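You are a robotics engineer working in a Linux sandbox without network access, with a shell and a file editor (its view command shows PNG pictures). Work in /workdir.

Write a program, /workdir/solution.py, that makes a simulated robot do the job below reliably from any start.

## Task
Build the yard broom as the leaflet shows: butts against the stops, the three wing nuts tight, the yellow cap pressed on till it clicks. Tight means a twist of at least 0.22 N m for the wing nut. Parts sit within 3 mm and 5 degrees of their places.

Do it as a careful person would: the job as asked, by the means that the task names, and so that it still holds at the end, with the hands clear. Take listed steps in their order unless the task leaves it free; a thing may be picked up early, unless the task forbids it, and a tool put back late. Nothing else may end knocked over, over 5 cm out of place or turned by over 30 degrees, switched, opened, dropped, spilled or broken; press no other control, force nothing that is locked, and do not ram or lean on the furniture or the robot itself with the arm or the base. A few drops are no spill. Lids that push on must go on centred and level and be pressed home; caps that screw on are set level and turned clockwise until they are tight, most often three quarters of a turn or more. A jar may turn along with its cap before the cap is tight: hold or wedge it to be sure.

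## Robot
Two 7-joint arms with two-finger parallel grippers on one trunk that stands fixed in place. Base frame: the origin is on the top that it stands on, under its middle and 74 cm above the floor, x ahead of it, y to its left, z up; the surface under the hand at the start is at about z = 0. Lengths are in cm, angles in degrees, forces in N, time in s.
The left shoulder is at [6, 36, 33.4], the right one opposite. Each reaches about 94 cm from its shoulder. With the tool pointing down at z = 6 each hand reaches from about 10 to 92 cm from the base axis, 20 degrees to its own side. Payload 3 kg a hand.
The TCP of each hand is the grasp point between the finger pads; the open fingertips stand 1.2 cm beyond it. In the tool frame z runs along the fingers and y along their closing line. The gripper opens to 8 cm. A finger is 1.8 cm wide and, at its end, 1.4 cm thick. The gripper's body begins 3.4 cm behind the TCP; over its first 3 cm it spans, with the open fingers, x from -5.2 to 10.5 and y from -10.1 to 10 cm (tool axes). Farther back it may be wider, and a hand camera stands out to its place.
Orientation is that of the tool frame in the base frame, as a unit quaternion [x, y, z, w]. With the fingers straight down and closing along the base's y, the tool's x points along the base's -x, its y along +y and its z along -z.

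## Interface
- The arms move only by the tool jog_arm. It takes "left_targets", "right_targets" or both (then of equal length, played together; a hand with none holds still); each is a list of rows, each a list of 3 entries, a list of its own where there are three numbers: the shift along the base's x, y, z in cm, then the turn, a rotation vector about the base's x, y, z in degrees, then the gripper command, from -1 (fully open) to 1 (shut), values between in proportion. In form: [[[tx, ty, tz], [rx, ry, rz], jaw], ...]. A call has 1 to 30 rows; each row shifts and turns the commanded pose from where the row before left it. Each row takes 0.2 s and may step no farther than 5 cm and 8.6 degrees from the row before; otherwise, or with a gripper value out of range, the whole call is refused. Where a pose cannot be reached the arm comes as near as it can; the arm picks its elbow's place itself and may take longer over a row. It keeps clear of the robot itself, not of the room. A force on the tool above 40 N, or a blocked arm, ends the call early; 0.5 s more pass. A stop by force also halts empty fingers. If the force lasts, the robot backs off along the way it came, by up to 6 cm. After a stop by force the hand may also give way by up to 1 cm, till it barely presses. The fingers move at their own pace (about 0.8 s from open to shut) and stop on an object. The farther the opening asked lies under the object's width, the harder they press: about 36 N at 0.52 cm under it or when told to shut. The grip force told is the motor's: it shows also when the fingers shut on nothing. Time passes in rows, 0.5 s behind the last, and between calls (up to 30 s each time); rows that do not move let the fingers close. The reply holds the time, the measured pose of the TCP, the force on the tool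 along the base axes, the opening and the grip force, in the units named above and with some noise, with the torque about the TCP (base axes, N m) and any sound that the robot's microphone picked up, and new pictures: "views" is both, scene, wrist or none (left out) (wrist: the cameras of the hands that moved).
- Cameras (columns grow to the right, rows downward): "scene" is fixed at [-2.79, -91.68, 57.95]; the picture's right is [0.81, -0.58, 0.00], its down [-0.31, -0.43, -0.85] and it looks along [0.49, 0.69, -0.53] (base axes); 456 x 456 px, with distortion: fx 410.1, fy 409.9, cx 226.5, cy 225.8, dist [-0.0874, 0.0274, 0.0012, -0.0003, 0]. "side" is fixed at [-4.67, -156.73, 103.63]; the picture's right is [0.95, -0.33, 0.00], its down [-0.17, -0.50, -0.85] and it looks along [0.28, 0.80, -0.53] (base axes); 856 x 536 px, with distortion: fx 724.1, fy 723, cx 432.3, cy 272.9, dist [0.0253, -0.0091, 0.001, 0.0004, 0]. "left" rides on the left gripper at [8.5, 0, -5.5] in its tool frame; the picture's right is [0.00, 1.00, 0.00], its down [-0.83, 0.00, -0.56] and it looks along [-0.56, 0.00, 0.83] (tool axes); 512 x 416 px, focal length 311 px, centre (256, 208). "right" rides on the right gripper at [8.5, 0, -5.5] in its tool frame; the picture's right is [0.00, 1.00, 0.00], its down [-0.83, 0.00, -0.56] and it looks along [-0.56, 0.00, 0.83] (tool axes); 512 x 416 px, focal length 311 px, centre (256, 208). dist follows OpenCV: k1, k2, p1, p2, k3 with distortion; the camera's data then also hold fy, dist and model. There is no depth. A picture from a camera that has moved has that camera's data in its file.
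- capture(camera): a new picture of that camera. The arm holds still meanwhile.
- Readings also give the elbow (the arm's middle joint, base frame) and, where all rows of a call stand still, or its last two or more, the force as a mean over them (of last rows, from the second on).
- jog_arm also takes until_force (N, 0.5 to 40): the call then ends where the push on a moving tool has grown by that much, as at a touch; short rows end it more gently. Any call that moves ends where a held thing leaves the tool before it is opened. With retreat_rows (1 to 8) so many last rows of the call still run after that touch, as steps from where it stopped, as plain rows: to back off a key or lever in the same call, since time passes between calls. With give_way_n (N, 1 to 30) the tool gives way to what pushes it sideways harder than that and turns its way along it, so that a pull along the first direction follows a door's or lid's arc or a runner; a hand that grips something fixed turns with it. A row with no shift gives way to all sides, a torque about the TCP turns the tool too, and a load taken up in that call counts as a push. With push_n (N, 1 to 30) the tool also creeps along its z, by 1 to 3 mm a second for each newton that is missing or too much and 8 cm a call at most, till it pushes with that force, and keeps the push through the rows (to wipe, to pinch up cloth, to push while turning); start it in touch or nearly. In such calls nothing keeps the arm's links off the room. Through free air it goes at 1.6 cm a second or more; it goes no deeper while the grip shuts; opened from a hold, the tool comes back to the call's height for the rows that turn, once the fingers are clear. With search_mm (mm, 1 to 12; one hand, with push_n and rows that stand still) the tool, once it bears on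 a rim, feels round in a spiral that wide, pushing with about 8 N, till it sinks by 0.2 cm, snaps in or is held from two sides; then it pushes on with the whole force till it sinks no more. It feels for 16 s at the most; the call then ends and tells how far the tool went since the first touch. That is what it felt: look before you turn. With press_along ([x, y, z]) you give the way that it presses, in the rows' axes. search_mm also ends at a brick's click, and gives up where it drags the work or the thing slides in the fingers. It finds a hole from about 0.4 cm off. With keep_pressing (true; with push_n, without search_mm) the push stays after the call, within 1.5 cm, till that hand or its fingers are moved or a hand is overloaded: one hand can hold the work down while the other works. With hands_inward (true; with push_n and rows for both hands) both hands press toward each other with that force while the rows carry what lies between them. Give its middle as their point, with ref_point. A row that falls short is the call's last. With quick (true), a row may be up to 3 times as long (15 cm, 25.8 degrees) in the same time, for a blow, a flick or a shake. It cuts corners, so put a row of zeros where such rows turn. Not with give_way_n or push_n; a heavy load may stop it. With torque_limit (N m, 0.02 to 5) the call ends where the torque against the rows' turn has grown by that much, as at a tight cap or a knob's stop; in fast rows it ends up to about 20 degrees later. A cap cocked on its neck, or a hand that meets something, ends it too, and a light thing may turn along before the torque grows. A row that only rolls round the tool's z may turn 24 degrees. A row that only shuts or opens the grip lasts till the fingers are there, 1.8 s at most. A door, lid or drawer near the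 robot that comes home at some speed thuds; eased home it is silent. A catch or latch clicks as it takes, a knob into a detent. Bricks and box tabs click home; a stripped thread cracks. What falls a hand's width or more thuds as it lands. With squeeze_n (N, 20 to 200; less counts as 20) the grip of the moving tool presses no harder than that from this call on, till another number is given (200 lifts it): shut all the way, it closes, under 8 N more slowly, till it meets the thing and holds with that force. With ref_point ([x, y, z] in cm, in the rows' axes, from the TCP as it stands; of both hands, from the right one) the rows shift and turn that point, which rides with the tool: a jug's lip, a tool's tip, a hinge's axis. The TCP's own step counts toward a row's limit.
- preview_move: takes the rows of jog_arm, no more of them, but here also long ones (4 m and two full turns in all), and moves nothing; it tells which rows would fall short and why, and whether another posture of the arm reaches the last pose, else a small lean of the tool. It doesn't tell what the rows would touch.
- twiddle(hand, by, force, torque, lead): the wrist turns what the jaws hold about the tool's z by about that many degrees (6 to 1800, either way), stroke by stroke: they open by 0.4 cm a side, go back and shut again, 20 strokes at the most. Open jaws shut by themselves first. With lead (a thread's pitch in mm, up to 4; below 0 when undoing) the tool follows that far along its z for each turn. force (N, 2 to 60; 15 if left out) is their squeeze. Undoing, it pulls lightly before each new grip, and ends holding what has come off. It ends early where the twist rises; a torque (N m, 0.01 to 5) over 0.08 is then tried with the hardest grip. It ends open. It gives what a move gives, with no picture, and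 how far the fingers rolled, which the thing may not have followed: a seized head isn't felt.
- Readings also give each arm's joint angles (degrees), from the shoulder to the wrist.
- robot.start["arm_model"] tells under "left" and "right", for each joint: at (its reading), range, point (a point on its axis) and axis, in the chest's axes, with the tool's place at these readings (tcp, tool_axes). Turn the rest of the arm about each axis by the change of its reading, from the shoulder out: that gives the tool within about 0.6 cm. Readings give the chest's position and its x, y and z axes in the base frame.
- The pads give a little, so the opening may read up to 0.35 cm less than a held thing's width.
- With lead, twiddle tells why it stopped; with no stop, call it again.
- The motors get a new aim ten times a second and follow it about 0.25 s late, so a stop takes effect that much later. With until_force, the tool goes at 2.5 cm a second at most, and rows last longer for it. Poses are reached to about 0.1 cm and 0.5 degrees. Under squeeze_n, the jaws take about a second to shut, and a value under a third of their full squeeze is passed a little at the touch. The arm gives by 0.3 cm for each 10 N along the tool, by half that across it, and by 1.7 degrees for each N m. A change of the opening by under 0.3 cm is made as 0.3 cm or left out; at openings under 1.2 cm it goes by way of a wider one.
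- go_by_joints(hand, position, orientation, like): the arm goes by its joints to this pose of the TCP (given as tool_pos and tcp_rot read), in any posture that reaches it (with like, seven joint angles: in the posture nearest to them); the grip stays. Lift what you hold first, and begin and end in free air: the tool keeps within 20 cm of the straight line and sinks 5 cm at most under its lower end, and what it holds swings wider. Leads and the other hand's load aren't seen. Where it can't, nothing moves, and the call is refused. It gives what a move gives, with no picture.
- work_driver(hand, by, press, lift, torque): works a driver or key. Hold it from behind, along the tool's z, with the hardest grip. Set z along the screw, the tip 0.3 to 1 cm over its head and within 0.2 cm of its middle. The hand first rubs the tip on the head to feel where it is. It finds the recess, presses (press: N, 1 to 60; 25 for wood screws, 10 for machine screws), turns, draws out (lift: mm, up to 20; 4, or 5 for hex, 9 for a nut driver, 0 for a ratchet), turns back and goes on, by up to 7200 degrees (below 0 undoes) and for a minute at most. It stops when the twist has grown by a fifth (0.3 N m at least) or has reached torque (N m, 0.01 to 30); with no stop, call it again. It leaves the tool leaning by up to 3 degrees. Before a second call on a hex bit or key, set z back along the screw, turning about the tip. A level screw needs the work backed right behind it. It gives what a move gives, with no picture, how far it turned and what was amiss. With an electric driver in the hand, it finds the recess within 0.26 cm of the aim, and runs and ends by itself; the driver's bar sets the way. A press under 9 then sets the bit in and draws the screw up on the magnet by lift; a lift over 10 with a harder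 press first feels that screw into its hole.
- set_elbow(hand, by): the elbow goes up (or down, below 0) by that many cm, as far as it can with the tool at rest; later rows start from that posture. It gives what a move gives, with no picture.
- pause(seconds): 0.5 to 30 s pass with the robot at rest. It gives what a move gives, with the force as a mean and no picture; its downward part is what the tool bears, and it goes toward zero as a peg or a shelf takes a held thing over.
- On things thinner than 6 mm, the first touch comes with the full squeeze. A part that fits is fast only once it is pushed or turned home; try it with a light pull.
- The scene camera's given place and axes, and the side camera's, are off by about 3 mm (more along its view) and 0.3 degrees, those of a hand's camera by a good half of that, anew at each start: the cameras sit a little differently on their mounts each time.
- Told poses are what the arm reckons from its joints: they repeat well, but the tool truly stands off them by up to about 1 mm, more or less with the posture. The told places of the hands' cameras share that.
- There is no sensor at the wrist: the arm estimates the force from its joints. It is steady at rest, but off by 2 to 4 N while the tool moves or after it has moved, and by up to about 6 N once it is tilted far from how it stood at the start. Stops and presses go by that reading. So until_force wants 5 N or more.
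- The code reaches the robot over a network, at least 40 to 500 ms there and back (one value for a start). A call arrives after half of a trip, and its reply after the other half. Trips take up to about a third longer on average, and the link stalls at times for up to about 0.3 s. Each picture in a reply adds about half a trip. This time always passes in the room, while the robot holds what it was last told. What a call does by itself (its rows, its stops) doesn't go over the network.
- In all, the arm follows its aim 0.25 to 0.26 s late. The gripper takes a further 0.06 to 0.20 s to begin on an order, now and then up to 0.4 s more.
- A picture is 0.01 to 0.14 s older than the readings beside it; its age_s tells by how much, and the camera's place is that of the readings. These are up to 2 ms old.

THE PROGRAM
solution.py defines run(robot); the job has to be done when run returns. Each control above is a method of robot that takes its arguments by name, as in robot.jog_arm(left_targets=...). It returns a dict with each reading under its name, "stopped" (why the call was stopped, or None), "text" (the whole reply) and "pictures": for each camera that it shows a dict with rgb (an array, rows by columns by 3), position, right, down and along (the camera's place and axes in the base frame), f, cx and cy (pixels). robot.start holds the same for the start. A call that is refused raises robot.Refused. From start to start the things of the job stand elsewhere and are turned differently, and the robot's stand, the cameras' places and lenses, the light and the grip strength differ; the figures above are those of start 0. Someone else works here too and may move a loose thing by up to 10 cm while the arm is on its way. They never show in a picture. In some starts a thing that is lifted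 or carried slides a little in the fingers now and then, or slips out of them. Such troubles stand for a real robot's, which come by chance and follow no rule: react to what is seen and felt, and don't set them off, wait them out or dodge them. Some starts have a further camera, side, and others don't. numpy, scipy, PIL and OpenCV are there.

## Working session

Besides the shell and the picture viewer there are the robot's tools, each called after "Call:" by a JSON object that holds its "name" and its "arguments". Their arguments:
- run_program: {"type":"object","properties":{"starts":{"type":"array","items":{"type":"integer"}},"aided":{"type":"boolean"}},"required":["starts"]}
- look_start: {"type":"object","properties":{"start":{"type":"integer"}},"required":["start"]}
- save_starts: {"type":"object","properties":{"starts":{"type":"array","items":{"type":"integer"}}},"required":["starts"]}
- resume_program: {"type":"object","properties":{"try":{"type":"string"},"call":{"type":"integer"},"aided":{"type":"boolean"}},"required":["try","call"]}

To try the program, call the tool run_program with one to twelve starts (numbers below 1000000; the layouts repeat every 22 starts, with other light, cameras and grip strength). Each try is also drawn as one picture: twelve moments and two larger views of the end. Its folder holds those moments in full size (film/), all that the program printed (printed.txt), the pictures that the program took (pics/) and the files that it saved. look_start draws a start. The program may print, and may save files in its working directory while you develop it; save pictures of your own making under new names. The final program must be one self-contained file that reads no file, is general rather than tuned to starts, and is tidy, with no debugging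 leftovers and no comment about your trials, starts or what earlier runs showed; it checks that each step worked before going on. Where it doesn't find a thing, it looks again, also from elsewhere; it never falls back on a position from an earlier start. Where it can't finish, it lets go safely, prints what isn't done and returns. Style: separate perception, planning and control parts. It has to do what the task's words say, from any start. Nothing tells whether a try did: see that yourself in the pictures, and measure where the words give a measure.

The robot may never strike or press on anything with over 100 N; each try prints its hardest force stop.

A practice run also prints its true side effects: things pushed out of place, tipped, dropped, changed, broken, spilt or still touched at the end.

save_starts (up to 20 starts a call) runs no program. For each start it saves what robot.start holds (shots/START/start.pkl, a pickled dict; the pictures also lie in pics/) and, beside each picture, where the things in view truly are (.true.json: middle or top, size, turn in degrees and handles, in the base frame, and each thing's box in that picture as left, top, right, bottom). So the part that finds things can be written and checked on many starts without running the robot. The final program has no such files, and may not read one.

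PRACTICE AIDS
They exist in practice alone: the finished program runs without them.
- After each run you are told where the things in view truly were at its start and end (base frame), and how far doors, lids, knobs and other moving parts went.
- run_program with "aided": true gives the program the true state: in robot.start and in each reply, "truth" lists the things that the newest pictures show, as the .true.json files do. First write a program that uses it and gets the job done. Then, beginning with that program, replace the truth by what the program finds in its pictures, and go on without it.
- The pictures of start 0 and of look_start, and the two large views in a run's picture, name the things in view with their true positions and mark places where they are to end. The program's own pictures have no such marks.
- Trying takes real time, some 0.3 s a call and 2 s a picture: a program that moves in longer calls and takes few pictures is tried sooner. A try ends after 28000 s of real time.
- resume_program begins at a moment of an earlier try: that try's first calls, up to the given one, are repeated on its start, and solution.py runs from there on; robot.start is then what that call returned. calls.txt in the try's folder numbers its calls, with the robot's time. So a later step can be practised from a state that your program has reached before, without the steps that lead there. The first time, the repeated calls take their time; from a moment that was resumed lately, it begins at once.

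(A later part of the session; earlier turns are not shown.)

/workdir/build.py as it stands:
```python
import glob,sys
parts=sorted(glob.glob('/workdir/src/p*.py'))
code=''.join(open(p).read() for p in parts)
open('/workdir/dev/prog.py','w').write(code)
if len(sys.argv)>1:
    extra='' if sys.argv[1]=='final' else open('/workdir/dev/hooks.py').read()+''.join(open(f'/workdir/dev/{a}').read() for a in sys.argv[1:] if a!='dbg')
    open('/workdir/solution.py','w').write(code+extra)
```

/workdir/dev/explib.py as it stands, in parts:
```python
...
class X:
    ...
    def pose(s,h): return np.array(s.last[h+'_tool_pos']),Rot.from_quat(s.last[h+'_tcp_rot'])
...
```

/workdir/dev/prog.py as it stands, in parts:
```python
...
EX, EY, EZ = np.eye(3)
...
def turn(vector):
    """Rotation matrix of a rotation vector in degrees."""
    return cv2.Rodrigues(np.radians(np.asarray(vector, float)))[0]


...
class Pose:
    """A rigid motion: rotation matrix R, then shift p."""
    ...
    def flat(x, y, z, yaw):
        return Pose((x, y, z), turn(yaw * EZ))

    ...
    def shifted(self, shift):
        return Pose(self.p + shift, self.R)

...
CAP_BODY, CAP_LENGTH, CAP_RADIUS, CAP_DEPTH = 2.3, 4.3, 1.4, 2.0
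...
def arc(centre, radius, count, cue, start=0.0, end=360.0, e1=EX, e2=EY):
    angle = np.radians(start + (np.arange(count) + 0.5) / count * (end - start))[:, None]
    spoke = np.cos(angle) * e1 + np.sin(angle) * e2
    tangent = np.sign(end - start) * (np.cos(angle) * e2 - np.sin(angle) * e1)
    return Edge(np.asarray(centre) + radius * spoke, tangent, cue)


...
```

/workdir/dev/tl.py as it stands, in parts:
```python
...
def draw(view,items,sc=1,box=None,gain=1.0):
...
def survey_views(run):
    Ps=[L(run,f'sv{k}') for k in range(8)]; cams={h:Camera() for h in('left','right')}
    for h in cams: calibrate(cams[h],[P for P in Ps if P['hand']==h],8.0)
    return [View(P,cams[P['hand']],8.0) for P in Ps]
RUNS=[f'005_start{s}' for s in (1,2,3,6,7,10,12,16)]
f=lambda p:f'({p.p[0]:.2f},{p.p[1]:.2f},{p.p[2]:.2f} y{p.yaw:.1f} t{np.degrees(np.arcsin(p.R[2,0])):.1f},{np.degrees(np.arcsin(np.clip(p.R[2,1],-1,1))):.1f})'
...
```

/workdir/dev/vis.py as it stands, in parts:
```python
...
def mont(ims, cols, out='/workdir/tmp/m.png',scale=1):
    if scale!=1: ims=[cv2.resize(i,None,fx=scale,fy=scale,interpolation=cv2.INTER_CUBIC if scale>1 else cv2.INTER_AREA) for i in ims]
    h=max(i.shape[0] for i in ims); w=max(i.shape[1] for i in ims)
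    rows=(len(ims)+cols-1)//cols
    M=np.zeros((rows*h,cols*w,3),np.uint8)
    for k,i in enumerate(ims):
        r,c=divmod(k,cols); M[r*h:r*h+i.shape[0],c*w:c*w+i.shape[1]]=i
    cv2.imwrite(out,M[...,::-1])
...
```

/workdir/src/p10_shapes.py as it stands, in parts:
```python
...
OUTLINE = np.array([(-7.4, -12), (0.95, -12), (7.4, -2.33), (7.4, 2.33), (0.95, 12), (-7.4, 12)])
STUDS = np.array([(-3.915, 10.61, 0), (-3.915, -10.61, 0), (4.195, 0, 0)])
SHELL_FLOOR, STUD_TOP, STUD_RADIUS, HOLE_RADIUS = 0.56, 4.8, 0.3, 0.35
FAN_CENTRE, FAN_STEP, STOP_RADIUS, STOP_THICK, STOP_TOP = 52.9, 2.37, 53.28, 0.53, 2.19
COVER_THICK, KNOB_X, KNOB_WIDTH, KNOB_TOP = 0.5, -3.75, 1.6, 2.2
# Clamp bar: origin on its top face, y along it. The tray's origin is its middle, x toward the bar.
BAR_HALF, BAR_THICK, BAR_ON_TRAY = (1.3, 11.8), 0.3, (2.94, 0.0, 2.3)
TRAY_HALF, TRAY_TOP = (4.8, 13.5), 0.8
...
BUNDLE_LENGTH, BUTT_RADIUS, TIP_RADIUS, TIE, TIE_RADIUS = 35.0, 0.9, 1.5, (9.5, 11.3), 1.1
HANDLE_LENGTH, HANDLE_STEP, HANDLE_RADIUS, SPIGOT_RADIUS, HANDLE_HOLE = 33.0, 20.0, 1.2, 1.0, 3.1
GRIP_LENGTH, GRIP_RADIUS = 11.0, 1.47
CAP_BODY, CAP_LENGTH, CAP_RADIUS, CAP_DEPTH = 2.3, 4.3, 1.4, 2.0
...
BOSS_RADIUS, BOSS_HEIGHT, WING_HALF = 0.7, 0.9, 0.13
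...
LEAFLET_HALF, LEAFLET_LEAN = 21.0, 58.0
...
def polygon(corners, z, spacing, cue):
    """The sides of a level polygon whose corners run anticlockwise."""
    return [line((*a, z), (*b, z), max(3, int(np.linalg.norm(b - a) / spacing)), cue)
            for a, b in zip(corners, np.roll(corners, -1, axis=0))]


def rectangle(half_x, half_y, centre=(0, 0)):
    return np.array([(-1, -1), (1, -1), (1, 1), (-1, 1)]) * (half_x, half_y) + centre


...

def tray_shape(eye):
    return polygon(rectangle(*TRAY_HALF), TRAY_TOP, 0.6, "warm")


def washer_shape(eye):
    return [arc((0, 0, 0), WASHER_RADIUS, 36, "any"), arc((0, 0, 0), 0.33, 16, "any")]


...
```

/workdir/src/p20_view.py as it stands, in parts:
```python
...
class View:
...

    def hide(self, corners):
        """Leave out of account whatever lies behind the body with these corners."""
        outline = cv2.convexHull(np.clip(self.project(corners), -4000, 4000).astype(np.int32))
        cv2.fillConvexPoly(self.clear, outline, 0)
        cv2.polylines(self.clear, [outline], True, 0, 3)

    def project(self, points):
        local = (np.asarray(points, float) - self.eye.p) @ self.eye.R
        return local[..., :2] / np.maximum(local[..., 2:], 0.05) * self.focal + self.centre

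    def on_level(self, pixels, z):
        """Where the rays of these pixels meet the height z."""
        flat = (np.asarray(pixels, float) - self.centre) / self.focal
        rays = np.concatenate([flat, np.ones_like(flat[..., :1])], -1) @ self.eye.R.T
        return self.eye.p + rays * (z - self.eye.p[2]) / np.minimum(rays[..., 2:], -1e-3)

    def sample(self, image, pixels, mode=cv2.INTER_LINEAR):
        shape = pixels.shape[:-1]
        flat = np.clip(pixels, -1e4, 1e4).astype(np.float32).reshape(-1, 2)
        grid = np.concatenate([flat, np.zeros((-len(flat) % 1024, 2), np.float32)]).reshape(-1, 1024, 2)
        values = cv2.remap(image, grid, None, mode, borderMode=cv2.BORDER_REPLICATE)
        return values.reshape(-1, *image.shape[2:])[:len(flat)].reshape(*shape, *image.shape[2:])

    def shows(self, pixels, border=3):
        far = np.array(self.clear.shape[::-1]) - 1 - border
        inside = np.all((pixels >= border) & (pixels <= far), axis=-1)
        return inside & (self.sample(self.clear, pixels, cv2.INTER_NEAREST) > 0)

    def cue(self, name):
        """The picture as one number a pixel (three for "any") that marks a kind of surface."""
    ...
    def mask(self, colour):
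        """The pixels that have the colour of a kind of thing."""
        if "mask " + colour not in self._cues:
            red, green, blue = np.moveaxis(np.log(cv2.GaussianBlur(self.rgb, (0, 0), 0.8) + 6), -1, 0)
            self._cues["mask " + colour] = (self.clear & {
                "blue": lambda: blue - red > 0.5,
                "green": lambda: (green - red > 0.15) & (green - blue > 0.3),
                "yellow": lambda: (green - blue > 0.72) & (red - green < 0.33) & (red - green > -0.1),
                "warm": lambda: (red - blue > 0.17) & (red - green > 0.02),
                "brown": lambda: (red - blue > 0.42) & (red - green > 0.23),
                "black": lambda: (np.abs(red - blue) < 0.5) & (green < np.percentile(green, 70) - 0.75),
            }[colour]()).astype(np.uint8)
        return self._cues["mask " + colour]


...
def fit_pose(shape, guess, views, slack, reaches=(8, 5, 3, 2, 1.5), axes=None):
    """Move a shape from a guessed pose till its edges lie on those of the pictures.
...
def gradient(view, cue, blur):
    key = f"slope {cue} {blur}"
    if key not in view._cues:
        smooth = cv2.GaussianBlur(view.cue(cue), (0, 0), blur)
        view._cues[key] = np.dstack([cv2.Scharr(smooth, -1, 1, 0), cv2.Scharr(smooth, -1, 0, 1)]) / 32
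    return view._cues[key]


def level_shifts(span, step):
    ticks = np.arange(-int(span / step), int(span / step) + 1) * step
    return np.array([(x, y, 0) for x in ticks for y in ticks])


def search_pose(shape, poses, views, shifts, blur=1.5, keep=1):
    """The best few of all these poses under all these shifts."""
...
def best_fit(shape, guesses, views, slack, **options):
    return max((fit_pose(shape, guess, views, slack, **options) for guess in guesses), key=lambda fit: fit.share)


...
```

```bash
cd /workdir && cat > src/p30_find.py <<'E'


TABLE = np.array([(-6.0, -85.0), (84.0, 100.0)])
ON_TABLE = (1.0, 1.0, 0.02, 0.0, 0.0, 4.0)
FINE = (4, 3, 2, 1.5)


class TopView:
    """Pictures laid together as if seen from straight above, true at the height z."""

    def __init__(self, views, z, step=0.4):
        corners = np.vstack([view.on_level([(0, 0), (511, 0), (0, 415), (511, 415)], 0.0) for view in views])
        low, high = np.clip([corners[:, :2].min(0), corners[:, :2].max(0)], *TABLE)
        xs, ys = (np.arange(a, b + 2 * step, step) for a, b in zip(low, high))
        self.views, self.step = views, step
        self.points = np.stack(np.meshgrid(xs, ys, [z]), -1)[:, :, 0]
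        self.pixels = [view.project(self.points) for view in views]
        self.shown = np.array([view.shows(pixels) for view, pixels in zip(views, self.pixels)])

    def mean(self, image_of):
        """Per cell, the mean over the views that show it; zero where none does."""
        values = [view.sample(np.float32(image_of(view)), pixels) for view, pixels in zip(self.views, self.pixels)]
        return np.float32((values * self.shown).sum(0) / np.maximum(self.shown.sum(0), 1))

    def evidence(self, colour):
        return self.mean(lambda view: 2.0 * view.mask(colour) - 1)

    def peaks(self, scores, least, apart, most=16):
        """The cells with the highest scores, best first, none closer to another than apart."""
        scores, found = scores.copy(), []
        while scores.max() > least and len(found) < most:
            cell = np.unravel_index(np.argmax(scores), scores.shape)
            found.append(cell)
            scores[np.linalg.norm(self.points - self.points[cell], axis=-1) < apart] = -1
        return found

    def matches(self, stencil, yaws, least, apart):
        """Poses where a stencil fits. It lists (colour, polygon of that colour, polygon of its surround)."""
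        size = int(max(np.linalg.norm(outer, axis=1).max() for _, _, outer in stencil) / self.step) + 1
        maps = [self.evidence(colour) for colour, _, _ in stencil]
        best, best_yaw = np.full((2, *maps[0].shape), -1.0)
        for yaw in yaws:
            scores, to_cells = 0, turn(yaw * EZ)[:2, :2].T / self.step
            for evidence, (_, *polygons) in zip(maps, stencil):
                inner, outer = (cv2.fillPoly(np.zeros((2 * size + 1, 2 * size + 1), np.float32),
                                             [np.int32(16 * (corners @ to_cells + size))], 1.0, shift=4)
                                for corners in polygons)
                ring = outer * (1 - inner)
                kernel = (inner / inner.sum() - ring / ring.sum()) / (2 * len(stencil))
                scores = scores + cv2.filter2D(evidence, -1, kernel, borderType=cv2.BORDER_CONSTANT)
            best_yaw[scores > best] = yaw
            best = np.maximum(best, scores)
        return [Pose(self.points[cell], turn(best_yaw[cell] * EZ)) for cell in self.peaks(best, least, apart)]


def good(fits, share):
    """The poses of the fits that meet this share of their edges, best first."""
    return [fit.pose for fit in sorted(fits, key=lambda fit: -fit.share) if fit.share > share]


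def half_turned(pose, length=0.0):
    """The pose end for end, of a thing that reaches this far along its x."""
    return pose @ Pose.flat(length, 0, 0, 180)


def standing(point, yaw=0.0):
    """The pose of a grip or cap that stands on its mouth."""
    return Pose(point, turn(yaw * EZ) @ turn(-90 * EY))


def lying_nut(middle, yaw, roll=0.0):
    """The pose of a nut on its side, with its thread along yaw."""
    return Pose(middle, turn(yaw * EZ) @ turn(90 * EY) @ turn((90 + roll) * EZ)) @ Pose(-0.95 * EZ)


def share_of(colour, points, views):
    """The share of these points that the views show in this colour."""
    votes = np.concatenate([view.sample(view.mask(colour), view.project(points))[view.shows(view.project(points))]
                            for view in views])
    return float(votes.mean()) if len(votes) else 0.0


def has_ribs(pose, views):
    """Tell a shell from a cover by how much the picture varies where the ribs are."""
    spots = pose([(x, side * y, 1.2) for x in np.arange(-6.6, -1, 0.4) for y in np.arange(6.6, 9, 0.1)
                  for side in (1, -1)])
    slopes = [0.0]
    for view in views:
        pixels = view.project(spots)
        slope = np.linalg.norm(view.sample(gradient(view, "light", 1.0), pixels), axis=-1)
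        slopes.extend((slope / (view.sample(view.cue("light"), pixels) + 1))[view.shows(pixels)])
    return np.median(slopes) > 0.021


def find_plates(views, ribbed):
    stencil = [("blue", OUTLINE * 0.97, OUTLINE * (1.3, 1.2))]
    fits = [fit_pose(shell_shape if ribbed else cover_shape, guess.shifted(-SHELL_FLOOR * EZ), views, ON_TABLE)
            for guess in TopView(views, SHELL_FLOOR).matches(stencil, range(0, 360, 6), 0.5, 14)]
    return [pose for pose in good(fits, 0.3) if has_ribs(pose, views) == ribbed]


def find_shells(views):
    return find_plates(views, True)


def find_covers(views):
    return find_plates(views, False)


def find_trays(views):
    """The tray shows as the wooden strip beside the bar, or as a whole."""
    top, fits = TopView(views, TRAY_TOP), []
    for half, middle in ((3.0, 1.6), (4.6, 0.0)):
        stencil = [("warm", rectangle(half, 13.3), rectangle(half + 1.8, 15.0))]
        for strip in top.matches(stencil, range(0, 180, 4), 0.45, 14)[:3]:
            guesses = [pose @ Pose((middle, 0, -TRAY_TOP)) for pose in (strip, half_turned(strip))]
            fits.append(best_fit(laden_tray_shape, guesses, views, ON_TABLE))
    return good(fits, 0.45)[:1]


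def find_bars(views):
    """The bar shows as a strip that lacks the colour of the tray, or is lighter than the table."""
    fits = []
    for colour, z in (("plain", BAR_ON_TRAY[2]), ("pale", BAR_THICK)):
        stencil = [(colour, rectangle(1.1, 11.6), rectangle(2.6, 13.0))]
        fits += [fit_pose(bar_shape, guess, views, (1, 1, 0.3, 0, 0, 4))
                 for guess in TopView(views, z).matches(stencil, range(0, 180, 3), 0.35, 8)[:4]]
    return good(fits, 0.65)[:1]


def find_bundles(views):
    tie = np.mean(TIE)
    body = np.array([(0, -0.8), (11, -0.8), (35, -1.3), (35, 1.3), (11, 0.8), (0, 0.8)]) - (tie, 0)
    stencil = [("green", rectangle(0.7, 0.8), rectangle(2.0, 1.0)),
               ("warm", body, rectangle(19.0, 2.0, (BUNDLE_LENGTH / 2 - tie, 0)))]
    rest = Pose((-tie, 0, BUTT_RADIUS - 1.4), turn(-1.0 * EY))
    return good([fit_pose(bundle_shape, guess @ rest, views, (1.0, 0.5, 0.02, 0, 0, 2.0))
                 for guess in TopView(views, 1.4).matches(stencil, range(0, 360, 3), 0.5, 2.0)], 0.35)


def find_handles(views):
    stencil = [("brown", rectangle(16.3, 0.9), rectangle(18.0, 2.6))]
    guesses = [guess @ Pose(-HANDLE_LENGTH / 2 * EX)
               for guess in TopView(views, HANDLE_RADIUS).matches(stencil, range(0, 180, 3), 0.4, 6)[:4]]
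    return good([best_fit(handle_shape, (guess, half_turned(guess, HANDLE_LENGTH)), views, ON_TABLE)
                 for guess in guesses], 0.52)[:1]


def find_grips(views):
    """A standing grip is dark at every height over one spot; a lying one is a dark strip."""
    layers = [TopView(views, z) for z in (GRIP_RADIUS, 4.0, 6.5, 9.5)]
    top, dark = layers[0], sum(layer.evidence("black") for layer in layers) / len(layers)
    fits = [fit_pose(grip_shape, standing(top.points[cell] * (1, 1, 0)), views, (0.02, 1, 1, 0, 0, 0))
            for cell in top.peaks(cv2.blur(dark, (5, 5)) - cv2.blur(dark, (17, 17)), 0.4, 3.0, 10)]
    stencil = [("black", rectangle(5.3, 1.2), rectangle(7.0, 3.0))]
    fits += [fit_pose(grip_shape, guess @ Pose(-GRIP_LENGTH / 2 * EX), views, ON_TABLE)
             for guess in top.matches(stencil, range(0, 180, 6), 0.5, 6)[:6]]
    core = [(x, y, z) for x in range(1, 11) for y, z in ((0, 0), (0.8, 0), (-0.8, 0), (0, 0.8), (0, -0.8))]
    return [pose for pose in good(fits, 0.55) if share_of("black", pose(core), views) > 0.8][:1]


def find_caps(views):
    top, fits = TopView(views, CAP_RADIUS, 0.25), []
    for cell in top.peaks(cv2.blur(top.evidence("yellow"), (9, 9)), 0.3, 5.0, 4):
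        middle = top.points[cell]
        lying = [Pose(middle, turn(yaw * EZ)) @ Pose(-1.4 * EX) for yaw in range(0, 360, 30)]
        fits += [fit_pose(cap_shape, standing(middle * (1, 1, 0)), views, (0.02, 0.5, 0.5, 0, 0, 0)),
                 max((fit_pose(cap_shape, pose, views, (0.5, 0.5, 0.02, 0, 0, 15)) for pose in lying),
                     key=lambda fit: fit.share + share_of("yellow", fit.pose([(2.9, 0, 0)]), views))]
    return good(fits, 0.5)[:1]


def specks(view):
    """How much a picture varies both ways, round each pixel that has no colour."""
    shade = cv2.GaussianBlur(np.log(view.cue("light") + 15), (0, 0), 1.0)
    across, down = cv2.Scharr(shade, -1, 1, 0) / 32, cv2.Scharr(shade, -1, 0, 1) / 32
    coloured = view.mask("blue") | view.mask("green") | view.mask("yellow")
    grey = cv2.erode(view.clear & ~coloured, np.ones((5, 5))) * cv2.dilate(view.mask("plain"), np.ones((3, 3)))
    spread = 0.8 * view.focal / view.eye.p[2]
    a, b, c = (cv2.GaussianBlur(product * grey, (0, 0), spread) for product in (across ** 2, across * down, down ** 2))
    return np.sqrt(np.maximum((a + c) / 2 - np.hypot((a - c) / 2, b), 0) * spread / 6)


def find_specks(views, vacant):
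    """Spots where small metal parts may lie, the likeliest first; vacant tells which points count."""
    top = TopView(views, 1.0, 0.3)
    scores = top.mean(specks)
    likely = scores > 0.012
    scores[likely] *= vacant(top.points[likely])
    scores *= scores >= cv2.dilate(scores, np.ones((7, 7)))
    return [top.points[cell] for cell in top.peaks(scores, 0.012, 2.5, 10)]


def fit_nut(spot, floor, views):
    """The best fit of a nut that stands or lies near this spot, on a floor of this height."""
    upright = [Pose.flat(*spot[:2], floor, yaw) for yaw in range(0, 180, 15)]
    lying = [lying_nut((*spot[:2], floor + BOSS_RADIUS), yaw, roll) for yaw in range(0, 360, 15) for roll in (-16, 0, 16)]
    return max((best_fit(nut_shape, search_pose(nut_shape, poses, views, level_shifts(1.3, 0.1), keep=3), views,
                         slack, reaches=FINE)
                for poses, slack in ((upright, (0.2, 0.2, 0.02, 0, 0, 6)), (lying, (0.2, 0.05, 0.2, 2, 6, 8)))),
               key=lambda fit: fit.share)


def find_leaflets(views):
    stencil = [("pale", rectangle(2.0, LEAFLET_HALF, (2.0, 0)), rectangle(3.5, LEAFLET_HALF + 4, (0.5, 0)))]
    return good([fit_pose(leaflet_shape, guess, views, ON_TABLE)
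                 for guess in TopView(views, 0.0).matches(stencil, range(-30, 31, 3), 0.4, 30)[:4]], 0.4)


def find_wall(views, beyond):
    """The y of the wall's foot to the left of this y, or of the farthest spot in view."""
    top = TopView(views, 0.0)
    rise = np.median(top.mean(lambda view: np.roll(view.cue("light"), -4, 1) / (np.roll(view.cue("light"), 4, 1) + 1) - 1)
                     [:, (top.points[0, :, 0] > 25) & (top.points[0, :, 0] < 75)], axis=1)
    ys = top.points[:, 0, 1]
    return float(ys[np.argmax(np.where(ys > beyond, np.abs(rise), 0))]), np.abs(rise)[ys > beyond].max()


def find_stands(views):
    """The middles of broad brown bases, whose sticks stand high."""
    top = TopView(views, 2.0)
    return [top.points[cell] for cell in top.peaks(cv2.blur(top.evidence("brown"), (15, 15)), 0.2, 6.0)]
E
python3 - <<'E'
s=open('/workdir/src/p20_view.py').read()
s=s.replace('''                "black": lambda:''','''                "plain": lambda: red - blue < 0.17,
                "pale": lambda: (np.abs(red - blue) < 0.17) & (green > np.median(green) + 0.2),
                "black": lambda:''')
open('/workdir/src/p20_view.py','w').write(s)
s=open('/workdir/src/p10_shapes.py').read()
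s=s.replace('''def washer_shape(eye):''','''def laden_tray_shape(eye):
    return tray_shape(eye) + polygon(rectangle(*BAR_HALF, BAR_ON_TRAY[:2]), BAR_ON_TRAY[2], 0.8, "any")


def washer_shape(eye):''')
s=s.replace("COVER_THICK, KNOB_X, KNOB_WIDTH, KNOB_TOP = 0.5,","COVER_THICK, KNOB_X, KNOB_WIDTH, KNOB_TOP = 0.6,").replace("HOLE_RADIUS = 0.56,","HOLE_RADIUS = 0.6,")
open('/workdir/src/p10_shapes.py','w').write(s)
E
python3 build.py; cat > tmp/c.py <<'E'
import sys; sys.path.insert(0,'/workdir/dev')
from tl import *
g=lambda p:f'({p.p[0]:.1f},{p.p[1]:.1f},{p.p[2]:.1f} y{p.yaw:.0f})'
_good=prog.good
def good(fits,share):
    good.s=[round(x.share,2) for x in fits]; return _good(fits,share)
prog.good=good
for run in RUNS:
    V=survey_views(run); print('==',run)
    for fn in (find_shells,find_covers,find_trays,find_bars,find_handles,find_grips,find_caps,find_leaflets):
        t=time.time(); r=fn(V)
        print(' ',fn.__name__[5:],' '.join(map(g,r)),good.s)
    print('  wall',find_wall(V,find_covers(V)[0].p[1]+5),'stands',[p[:2].round() for p in find_stands(V)],len(find_bundles(V)))
E
python3 tmp/c.py
```

```text
== 005_start1
  shells (31.5,47.1,0.0 y158) [0.38, 0.87]
  covers (55.2,74.4,0.0 y-68) [0.82, 0.67]
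  trays (51.1,45.2,0.0 y-1) [0.47, 0.26, 0.36]
  bars (54.0,45.2,2.3 y179) [0.46, 0.49, 0.53, 0.73, 0.57, 0.48, 0.78, 0.43]
  handles (20.6,28.6,1.2 y-2) [0.84, 0.49, 0.5, 0.34]
  grips (16.6,24.4,0.0 y0) [0.32, 0.88, 0.15, 0.15, 0.3, 0.27, 0.32, 0.15, 0.12, 0.28, 0.39, 0.44, 0.42, 0.31, 0.3, 0.46]
  caps (38.5,19.9,1.4 y12) [0.4, 0.67]
  leaflets (66.2,23.2,-0.0 y-1) [0.65]
  wall (93.83374649099113, np.float32(0.2705632)) stands [array([ 38., -26.]), array([ 39., -32.])] 8
== 005_start2
  shells (31.9,28.1,-0.0 y-100) [0.46, 0.61]
  covers (63.0,56.6,0.0 y98) [0.98, 0.47]
  trays (53.0,28.5,0.0 y1) [0.54, 0.19, 0.26, 0.26]
  bars (55.9,28.5,2.4 y2) [0.58, 0.56, 0.47, 0.52, 0.88, 0.49, 0.5, 0.52]
  handles (12.1,13.5,1.2 y-1) [0.67, 0.32, 0.47, 0.25]
  grips (69.3,-12.4,0.0 y0) [0.89, 0.4, 0.39, 0.49, 0.25, 0.28, 0.18, 0.35, 0.4, 0.22, 0.52, 0.11, 0.41, 0.26]
  caps (39.2,2.9,1.4 y137) [0.63, 0.79]
  leaflets (67.0,14.8,0.0 y1) [0.73, 0.13]
  wall (75.06003715800199, np.float32(0.30640146)) stands [array([ 40., -45.])] 8
== 005_start3
  shells (26.3,39.5,0.0 y-166) [0.54, 0.65]
  covers (55.1,66.2,0.0 y121) [0.95, 0.6]
  trays (49.6,37.6,0.0 y8) [0.53, 0.33, 0.2, 0.37]
  bars (52.6,37.9,2.5 y8) [0.52, 0.37, 0.78, 0.6, 0.45, 0.45, 0.46, 0.75]
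  handles (10.5,18.3,1.2 y-0) [0.78, 0.51, 0.47, 0.22]
  grips (63.1,-1.8,0.0 y0) [1.0, 0.53, 0.37, 0.29, 0.26, 0.49, 0.36, 0.12, 0.15, 0.07, 0.28, 0.33]
  caps (36.1,22.5,1.4 y171) [0.57, 0.68]
  leaflets (66.2,20.0,0.0 y3) [0.48]
  wall (84.0284406300767, np.float32(0.377734)) stands [array([ 40., -35.])] 8
== 005_start6
  shells (25.6,5.3,0.0 y-89) [0.44, 0.92]
  covers (54.7,32.1,0.0 y-89) [0.93, 0.8]
  trays (53.9,8.2,0.0 y-12) [0.6, 0.08, 0.26, 0.3, 0.22, 0.53]
  bars (56.8,7.6,2.3 y168) [0.97, 0.33, 0.52, 0.37, 0.98, 0.53, 0.46, 0.5]
  handles (17.1,-12.4,1.2 y1) [0.88, 0.58, 0.4, 0.34]
  grips (27.8,-17.7,0.0 y0) [0.69, 0.51, 0.33, 0.22, 0.2, 0.23, 0.21, 0.25, 0.28, 0.24, 0.48, 0.56, 0.42, 0.35, 0.47, 0.48]
  caps (39.8,-16.6,1.4 y-145) [0.51, 0.8]
  leaflets (66.7,-8.3,0.0 y-2) [0.7]
  wall (54.7890271901347, np.float32(0.38052946)) stands [array([ 38., -66.]), array([ 41., -72.])] 8
== 005_start7
  shells (35.0,16.8,-0.0 y-179) [0.82, 0.44]
  covers (51.3,42.7,0.0 y-87) [0.59, 0.95]
  trays (52.1,13.7,-0.0 y-3) [0.54, 0.29]
  bars (55.0,13.6,2.2 y177) [0.65, 0.61, 0.84, 0.63, 0.52, 0.49, 0.56, 0.87]
  handles (22.1,-3.6,1.2 y0) [0.72, 0.47, 0.43, 0.27]
  grips (10.6,-11.6,-0.0 y0) [0.77, 0.37, 0.18, 0.16, 0.17, 0.38, 0.5]
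  caps (44.3,-10.6,1.4 y121) [0.57, 0.88]
  leaflets (66.0,0.5,0.0 y1) [0.71]
  wall (64.82137499091523, np.float32(0.7166148)) stands [array([ 41., -56.])] 8
== 005_start10
  shells (25.2,13.4,-0.0 y35) [0.41, 0.87]
  covers (60.3,44.4,0.0 y23) [0.84, 0.66]
  trays (44.7,14.0,-0.0 y1) [0.47, 0.27, 0.4, 0.29, 0.43]
  bars (47.7,13.9,2.4 y1) [0.55, 0.35, 0.78, 0.6, 0.57, 0.4, 0.53, 0.74]
  handles (23.4,-4.0,1.2 y-1) [0.86, 0.53, 0.52, 0.33]
  grips (61.1,-29.4,0.0 y0) [1.0, 0.43, 0.24, 0.19, 0.25, 0.33, 0.61, 0.31]
  caps (29.2,-8.8,1.4 y-137) [0.52, 0.89]
  leaflets (64.9,-1.1,-0.0 y2) [0.7]
  wall (65.07665316492728, np.float32(0.6452192)) stands [array([ 38., -56.]), array([43., 21.])] 8
== 005_start12
  shells (31.6,6.5,-0.0 y-19) [0.48, 0.84]
  covers (33.9,35.4,0.0 y94) [0.95, 0.73]
  trays (53.0,4.6,-0.0 y0) [0.48, 0.29, 0.47, 0.39]
  bars (56.0,4.5,2.2 y0) [0.48, 0.61, 0.46, 0.82, 0.48, 0.43, 0.82, 0.34]
  handles (11.4,-13.0,1.2 y5) [0.86, 0.43, 0.56, 0.28]
  grips (5.9,-15.3,0.0 y0) [0.94, 0.21, 0.19, 0.16, 0.33, 0.25, 0.3, 0.31, 0.2, 0.35, 0.39, 0.53]
  caps (30.7,-19.3,-0.0 y0) [0.82, 0.52]
  leaflets (66.2,-9.3,-0.0 y3) [0.51]
  wall (54.59931844922454, np.float32(0.44860685)) stands [array([ 38., -67.])] 8
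== 005_start16
  shells (32.3,43.2,-0.0 y-54) [0.78, 0.33]
  covers (55.1,77.1,0.0 y-109) [0.61, 0.71]
  trays (52.8,44.6,-0.0 y-0) [0.53, 0.31, 0.38]
  bars (55.8,44.6,2.5 y0) [0.46, 0.77, 0.39, 0.46, 0.51, 0.78, 0.58, 0.43]
  handles (22.5,26.5,1.2 y-2) [0.79, 0.49, 0.45, 0.3]
  grips (34.4,20.3,0.0 y0) [0.69, 0.17, 0.08, 0.0, 0.28, 0.22, 0.18, 0.19, 0.13, 0.25, 0.57, 0.55]
  caps (19.2,23.0,0.0 y0) [0.8, 0.51]
  leaflets  [0.28]
  wall (94.12914547465925, np.float32(0.35829616)) stands [array([ 38., -26.]), array([ 40., -32.]), array([51., 52.])] 8
```

```bash
cd /workdir && cat > tmp/d.py <<'E'
import sys; sys.path.insert(0,'/workdir/dev')
from tl import *
ims=[]
prog.good=lambda fits,share:[x.pose for x in sorted(fits,key=lambda f:-f.share)]
for run in (RUNS[7],RUNS[2]):
    V=survey_views(run)
    l=find_leaflets(V)[0]; t=find_trays(V)[0]; print(f(l),f(t))
    for k in (0,3,4): ims.append(draw(V[k],[(leaflet_shape,l),(laden_tray_shape,t)],2,(0,130,512,416))[::1,::1])
mont(ims,3,scale=0.65)
E
python3 tmp/d.py
```

```text
(70.70,35.38,-0.00 y-25.4 t0.0,0.0) (52.84,44.55,-0.00 y-0.0 t0.0,0.0)
(66.23,19.98,0.00 y2.6 t0.0,0.0) (49.62,37.58,0.00 y7.9 t0.0,0.0)
```

View /workdir/tmp/m.png

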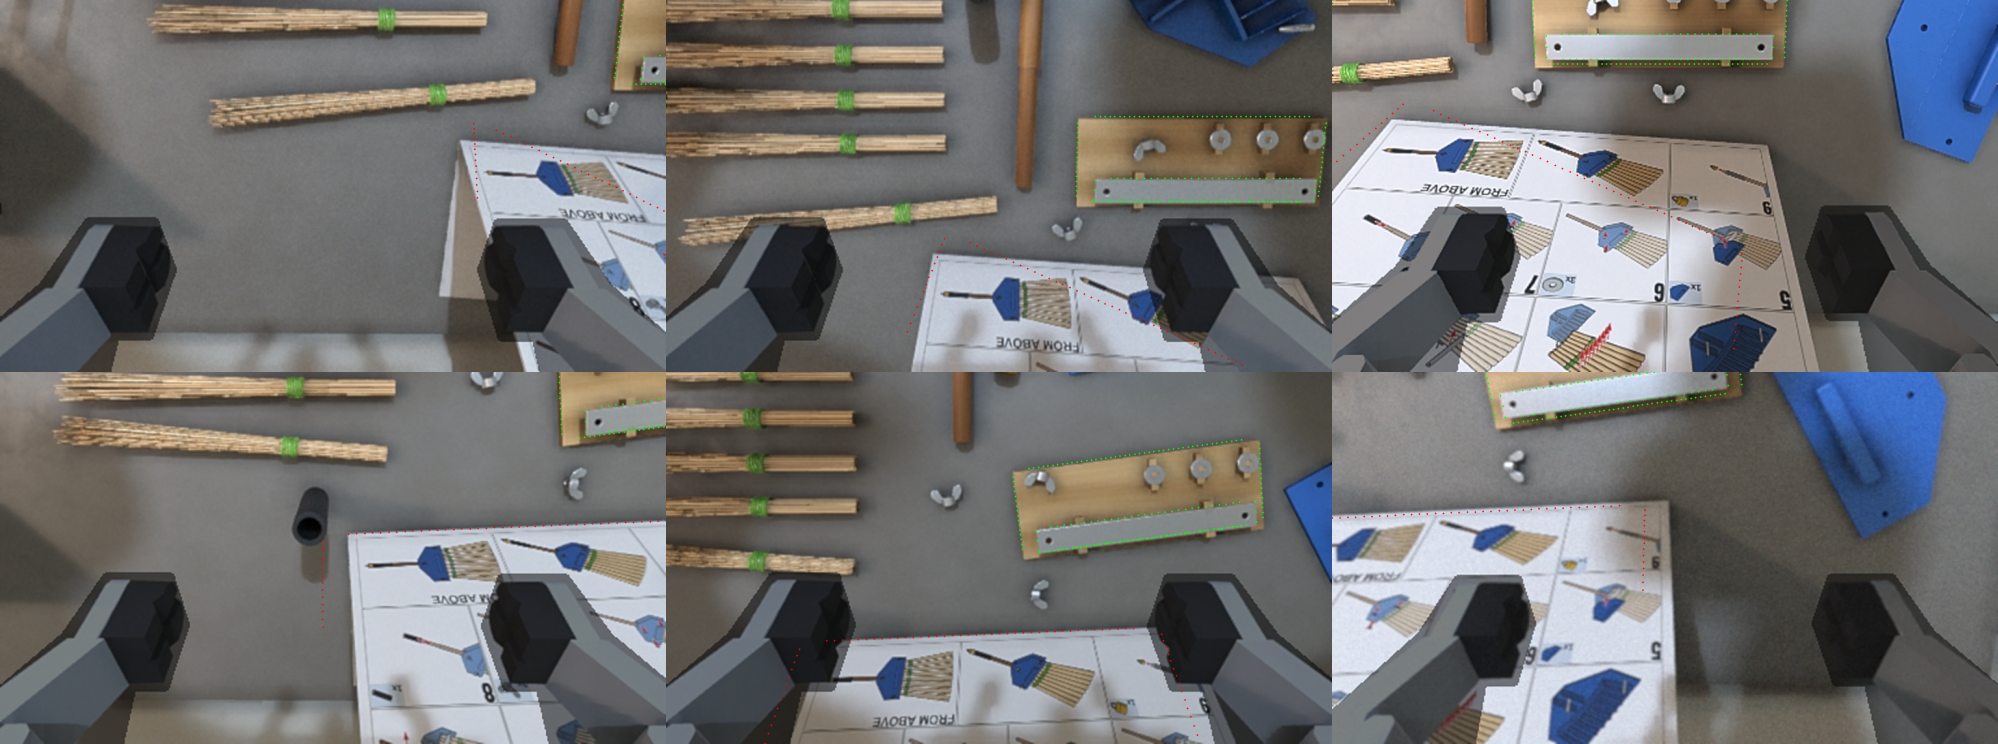

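```bash
cd /workdir && python3 - <<'E'
s=open('/workdir/src/p30_find.py').read()
a=s.index("def find_leaflets"); b=s.index("def find_stands")
s=s[:a]+'''def find_leaflets(views):
    stencil = [("pale", rectangle(1.0, LEAFLET_HALF, (1.0, 0)), rectangle(2.0, LEAFLET_HALF + 3, (0, 0)))]
    shifts = np.array([(x, y, 0) for x in np.arange(-2, 2.1, 0.25) for y in np.arange(-6, 6.1, 0.25)])
    fits = []
    for guess in TopView(views, 0.0).matches(stencil, range(-30, 31, 2), 0.3, 30)[:3]:
        poses = [guess @ Pose.flat(0, 0, 0, yaw) for yaw in range(-4, 5)]
        fits.append(fit_pose(leaflet_shape, search_pose(leaflet_shape, poses, views, shifts, 2.0)[0], views, ON_TABLE))
    return good(fits, 0.35)


def find_wall(views, beyond):
    """The y at which the table ends on the left: where the pictures grow lighter all along x."""
    top = TopView(views, 0.0)
    rise = top.mean(lambda view: np.roll(view.cue("light"), -4, 1) / (np.roll(view.cue("light"), 4, 1) + 1) - 1)
    xs, ys = top.points[0, :, 0], top.points[:, 0, 1]
    rise = np.abs(np.median(rise[:, (xs > 25) & (xs < 75)], axis=1)) * (ys > beyond)
    return ys[np.argmax(rise)] - 1.5 if rise.max() > 0.08 else beyond + 6.0


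'''+s[b:]
a=s.index("def find_caps"); b=s.index("def specks")
s=s[:a]+'''def find_caps(views):
    top, fits = TopView(views, CAP_RADIUS, 0.25), []
    for cell in top.peaks(cv2.blur(top.evidence("yellow"), (9, 9)), 0.3, 5.0, 4):
        middle = top.points[cell]
        tries = [fit_pose(cap_shape, standing(middle * (1, 1, 0)), views, (0.02, 0.5, 0.5, 0, 0, 0))]
        tries += [fit_pose(cap_shape, Pose(middle, turn(yaw * EZ)) @ Pose(-1.4 * EX), views, (0.5, 0.5, 0.02, 0, 0, 15))
                  for yaw in range(0, 360, 30)]
        fits.append(max(tries, key=lambda fit: fit.share + share_of("yellow", fit.pose([2.9 * EX]), views)))
    return good(fits, 0.5)[:1]


'''+s[b:]
s=s.replace("    return good(fits, 0.45)[:1]\n","    return [pose for pose in good(fits, 0.45) if not share_of(\"green\", pose(level_shifts(4, 0.5)), views)][:1]\n") if 0 else s
open('/workdir/src/p30_find.py','w').write(s)
s=open('/workdir/src/p10_shapes.py').read()
a=s.index("def tray_shape"); b=s.index("def washer_shape")
s=s[:a]+'''def tray_shape(eye):
    """The three sides that the bar does not hide, and the bar."""
    sides = polygon(rectangle(*TRAY_HALF), TRAY_TOP, 0.4, "warm")
    return sides[:1] + sides[2:] + polygon(rectangle(*BAR_HALF, BAR_ON_TRAY[:2]), BAR_ON_TRAY[2], 0.8, "any")


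'''+s[b:]
open('/workdir/src/p10_shapes.py','w').write(s)
s=open('/workdir/src/p30_find.py').read().replace('laden_tray_shape','tray_shape')
open('/workdir/src/p30_find.py','w').write(s)
E
python3 build.py; cat > tmp/c.py <<'E'
import sys; sys.path.insert(0,'/workdir/dev')
from tl import *
g=lambda p:f'({p.p[0]:.1f},{p.p[1]:.1f},{p.p[2]:.1f} y{p.yaw:.0f})'
_good=prog.good
def good(fits,share):
    good.s=[round(x.share,2) for x in fits]; return _good(fits,share)
prog.good=good
for run in RUNS:
    V=survey_views(run); print('==',run,end=' ')
    for fn in (find_trays,find_caps,find_leaflets):
        t=time.time(); r=fn(V)
        print(' ',fn.__name__[5:],' '.join(map(g,r)),good.s,end='')
    print()
E
python3 tmp/c.py
```

```text
== 005_start1   trays (51.1,45.2,0.0 y-1) [0.62, 0.28, 0.4]  caps (38.5,19.9,1.4 y12) [0.67]  leaflets (66.3,28.8,-0.0 y-1) (16.5,7.5,0.0 y-16) [0.86, 0.4]
== 005_start2   trays (53.0,28.5,0.0 y1) [0.69, 0.29, 0.34, 0.35]  caps (39.2,2.9,1.4 y137) [0.79]  leaflets (67.0,14.9,0.0 y1) [0.73, 0.15, 0.03]
== 005_start3   trays (49.6,37.6,-0.0 y8) [0.69, 0.37, 0.26, 0.45]  caps (35.0,22.8,0.0 y0) [0.57]  leaflets (65.9,22.7,0.0 y3) [0.56]
== 005_start6   trays (53.9,8.3,0.0 y-12) [0.78, 0.11, 0.14, 0.35, 0.49, 0.69]  caps (38.9,-17.5,0.0 y0) [0.51]  leaflets (66.7,-8.3,0.0 y-2) [0.7, 0.25, 0.14]
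== 005_start7   trays (52.1,13.7,-0.0 y-3) [0.7, 0.32]  caps (44.3,-10.6,1.4 y121) [0.88]  leaflets (66.0,0.5,0.0 y1) [0.71]
== 005_start10   trays (44.7,14.0,-0.0 y1) [0.63, 0.39, 0.55, 0.31, 0.59]  caps (29.2,-8.8,1.4 y-137) [0.89]  leaflets (64.9,-1.1,-0.0 y2) [0.71, 0.07, 0.2]
== 005_start12   trays (39.8,-76.9,0.0 y0) [0.62, 0.44, 0.64, 0.5]  caps (30.7,-19.3,-0.0 y0) [0.82]  leaflets (66.4,-15.6,-0.0 y3) [0.55]
== 005_start16   trays (52.8,44.6,-0.0 y0) [0.69, 0.31, 0.44]  caps (19.2,23.0,0.0 y0) [0.8]  leaflets (64.8,24.6,0.0 y-4) (12.9,9.7,-0.0 y5) [0.53, 0.41, 0.18]
```

```bash
cd /workdir && python3 - <<'E'
s=open('/workdir/src/p30_find.py').read()
a=s.index("def find_leaflets"); b=s.index("def find_wall")
s=s[:a]+'''def find_leaflets(views):
    """The leaflet stands beyond the parts: first the line of its foot, then its place along that."""
    top = TopView(views, 0.0)
    feet = top.matches([("pale", rectangle(1.0, 15.0, (1.0, 0)), rectangle(2.0, 15.0))], range(-20, 21, 2), 0.25, 12)
    fits = []
    for foot in [foot for foot in feet if foot.p[0] > 45][:3]:
        foot = fit_pose(leaflet_shape, foot, views, (1, 0, 0, 0, 0, 3)).pose
        foot, = search_pose(leaflet_shape, [foot], views, np.outer(np.arange(-25, 25, 0.2), foot.R[:, 1]), 2.0)
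        fits.append(fit_pose(leaflet_shape, foot, views, ON_TABLE))
    return good(fits, 0.35)[:1]


'''+s[b:]
a=s.index("def find_caps"); b=s.index("def specks")
s=s[:a]+'''def cap_overlap(pose, views):
    """How well a cap's body is filled with yellow, less the yellow that even its loop leaves out."""
    body = np.vstack([arc(x * EX, CAP_RADIUS, 16, "", e1=EY, e2=EZ).points for x in (0, CAP_BODY)])
    loop = np.vstack([arc(3.3 * EX, 1.0, 12, "", e2=across).points for across in (EY, EZ)])
    scores = []
    for view in views:
        if view.shows(view.project(pose(body))).all():
            inside, allowed, near = (view.outline(pose(points)) for points in (body, loop, body * 3 - (2.3, 0, 0)))
            yellow = view.mask("yellow")
            scores.append(((yellow & inside).sum() - (yellow & near & ~(inside | allowed)).sum()) / inside.sum())
    return np.mean(scores) if scores else 0.0


def find_caps(views):
    top, fits = TopView(views, CAP_RADIUS, 0.25), []
    for cell in top.peaks(cv2.blur(top.evidence("yellow"), (9, 9)), 0.3, 5.0, 4):
        middle = top.points[cell]
        tries = [fit_pose(cap_shape, standing(middle * (1, 1, 0)), views, (0.02, 0.5, 0.5, 0, 0, 0))]
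        tries += [fit_pose(cap_shape, Pose(middle, turn(yaw * EZ)) @ Pose(-1.4 * EX), views, (0.5, 0.5, 0.02, 0, 0, 15))
                  for yaw in range(0, 360, 30)]
        fits.append(max(tries, key=lambda fit: fit.share + 3 * cap_overlap(fit.pose, views)))
    return good(fits, 0.5)[:1]


'''+s[b:]
a=s.index("def find_trays"); b=s.index("def find_bars")
s=s[:a]+'''def find_trays(views):
    """The tray shows as the strip of light wood beside the bar."""
    stencil = [("warm", rectangle(3.0, 13.3), rectangle(4.8, 15.0))]
    fits = [best_fit(tray_shape, [pose @ Pose((1.6, 0, -TRAY_TOP)) for pose in (strip, half_turned(strip))],
                     views, ON_TABLE)
            for strip in TopView(views, TRAY_TOP).matches(stencil, range(0, 180, 4), 0.45, 10)[:5]]
    wood = np.array([(x, y, TRAY_TOP) for x in (-4.3, -0.5, 0.5) for y in range(-12, 13)])
    return [pose for pose in good(fits, 0.4)
            if share_of("warm", pose(wood), views) - share_of("brown", pose(wood), views) > 0.45][:1]


'''+s[b:]
open('/workdir/src/p30_find.py','w').write(s)
s=open('/workdir/src/p20_view.py').read()
a=s.index("    def hide(self"); b=s.index("    def project")
s=s[:a]+'''    def outline(self, corners):
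        """The pixels that the convex body with these corners covers."""
        hull = cv2.convexHull(np.clip(self.project(corners) * 8, -30000, 30000).astype(np.int32))
        return cv2.fillConvexPoly(np.zeros_like(self.clear), hull, 1, shift=3)

    def hide(self, corners):
        """Leave out of account whatever lies behind the body with these corners."""
        self.clear &= 1 - cv2.dilate(self.outline(corners), np.ones((5, 5)))

'''+s[b:]
open('/workdir/src/p20_view.py','w').write(s)
E
python3 build.py; python3 tmp/c.py
```

```text
== 005_start1   trays (51.1,45.2,0.0 y-1) [0.62]  caps (38.5,20.0,1.4 y8) [0.66]  leaflets (66.3,28.8,-0.0 y-1) [0.85, 0.85, 0.85]
== 005_start2   trays (53.0,28.5,0.0 y1) [0.69, 0.29]  caps (39.2,2.9,1.4 y137) [0.79]  leaflets (67.0,14.9,0.0 y1) [0.73, 0.73, 0.73]
== 005_start3   trays (49.6,37.6,-0.0 y8) [0.69]  caps (36.1,22.5,1.4 y171) [0.67]  leaflets (65.9,22.7,0.0 y3) [0.55, 0.55, 0.55]
== 005_start6   trays (53.9,8.3,0.0 y-12) [0.78, 0.1, 0.14]  caps (39.8,-16.6,1.4 y-143) [0.79]  leaflets (66.7,-8.3,0.0 y-2) [0.7, 0.7, 0.7]
== 005_start7   trays (52.1,13.7,-0.0 y-3) [0.7]  caps (44.3,-10.6,1.4 y121) [0.88]  leaflets (66.0,0.5,-0.0 y1) [0.71, 0.71, 0.71]
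== 005_start10   trays (44.7,14.0,-0.0 y1) [0.63, 0.39, 0.35]  caps (29.2,-8.7,1.4 y-135) [0.88]  leaflets (64.9,-1.1,-0.0 y2) [0.7, 0.7, 0.71]
== 005_start12   trays (53.0,4.6,-0.0 y0) [0.61]  caps (30.7,-19.3,-0.0 y0) [0.81]  leaflets (66.4,-15.6,-0.0 y3) [0.55, 0.55, 0.55]
== 005_start16   trays (52.8,44.6,-0.0 y0) [0.69]  caps (19.2,23.0,0.0 y0) [0.8]  leaflets (65.5,35.9,0.0 y-4) [0.66, 0.66, 0.25]
```

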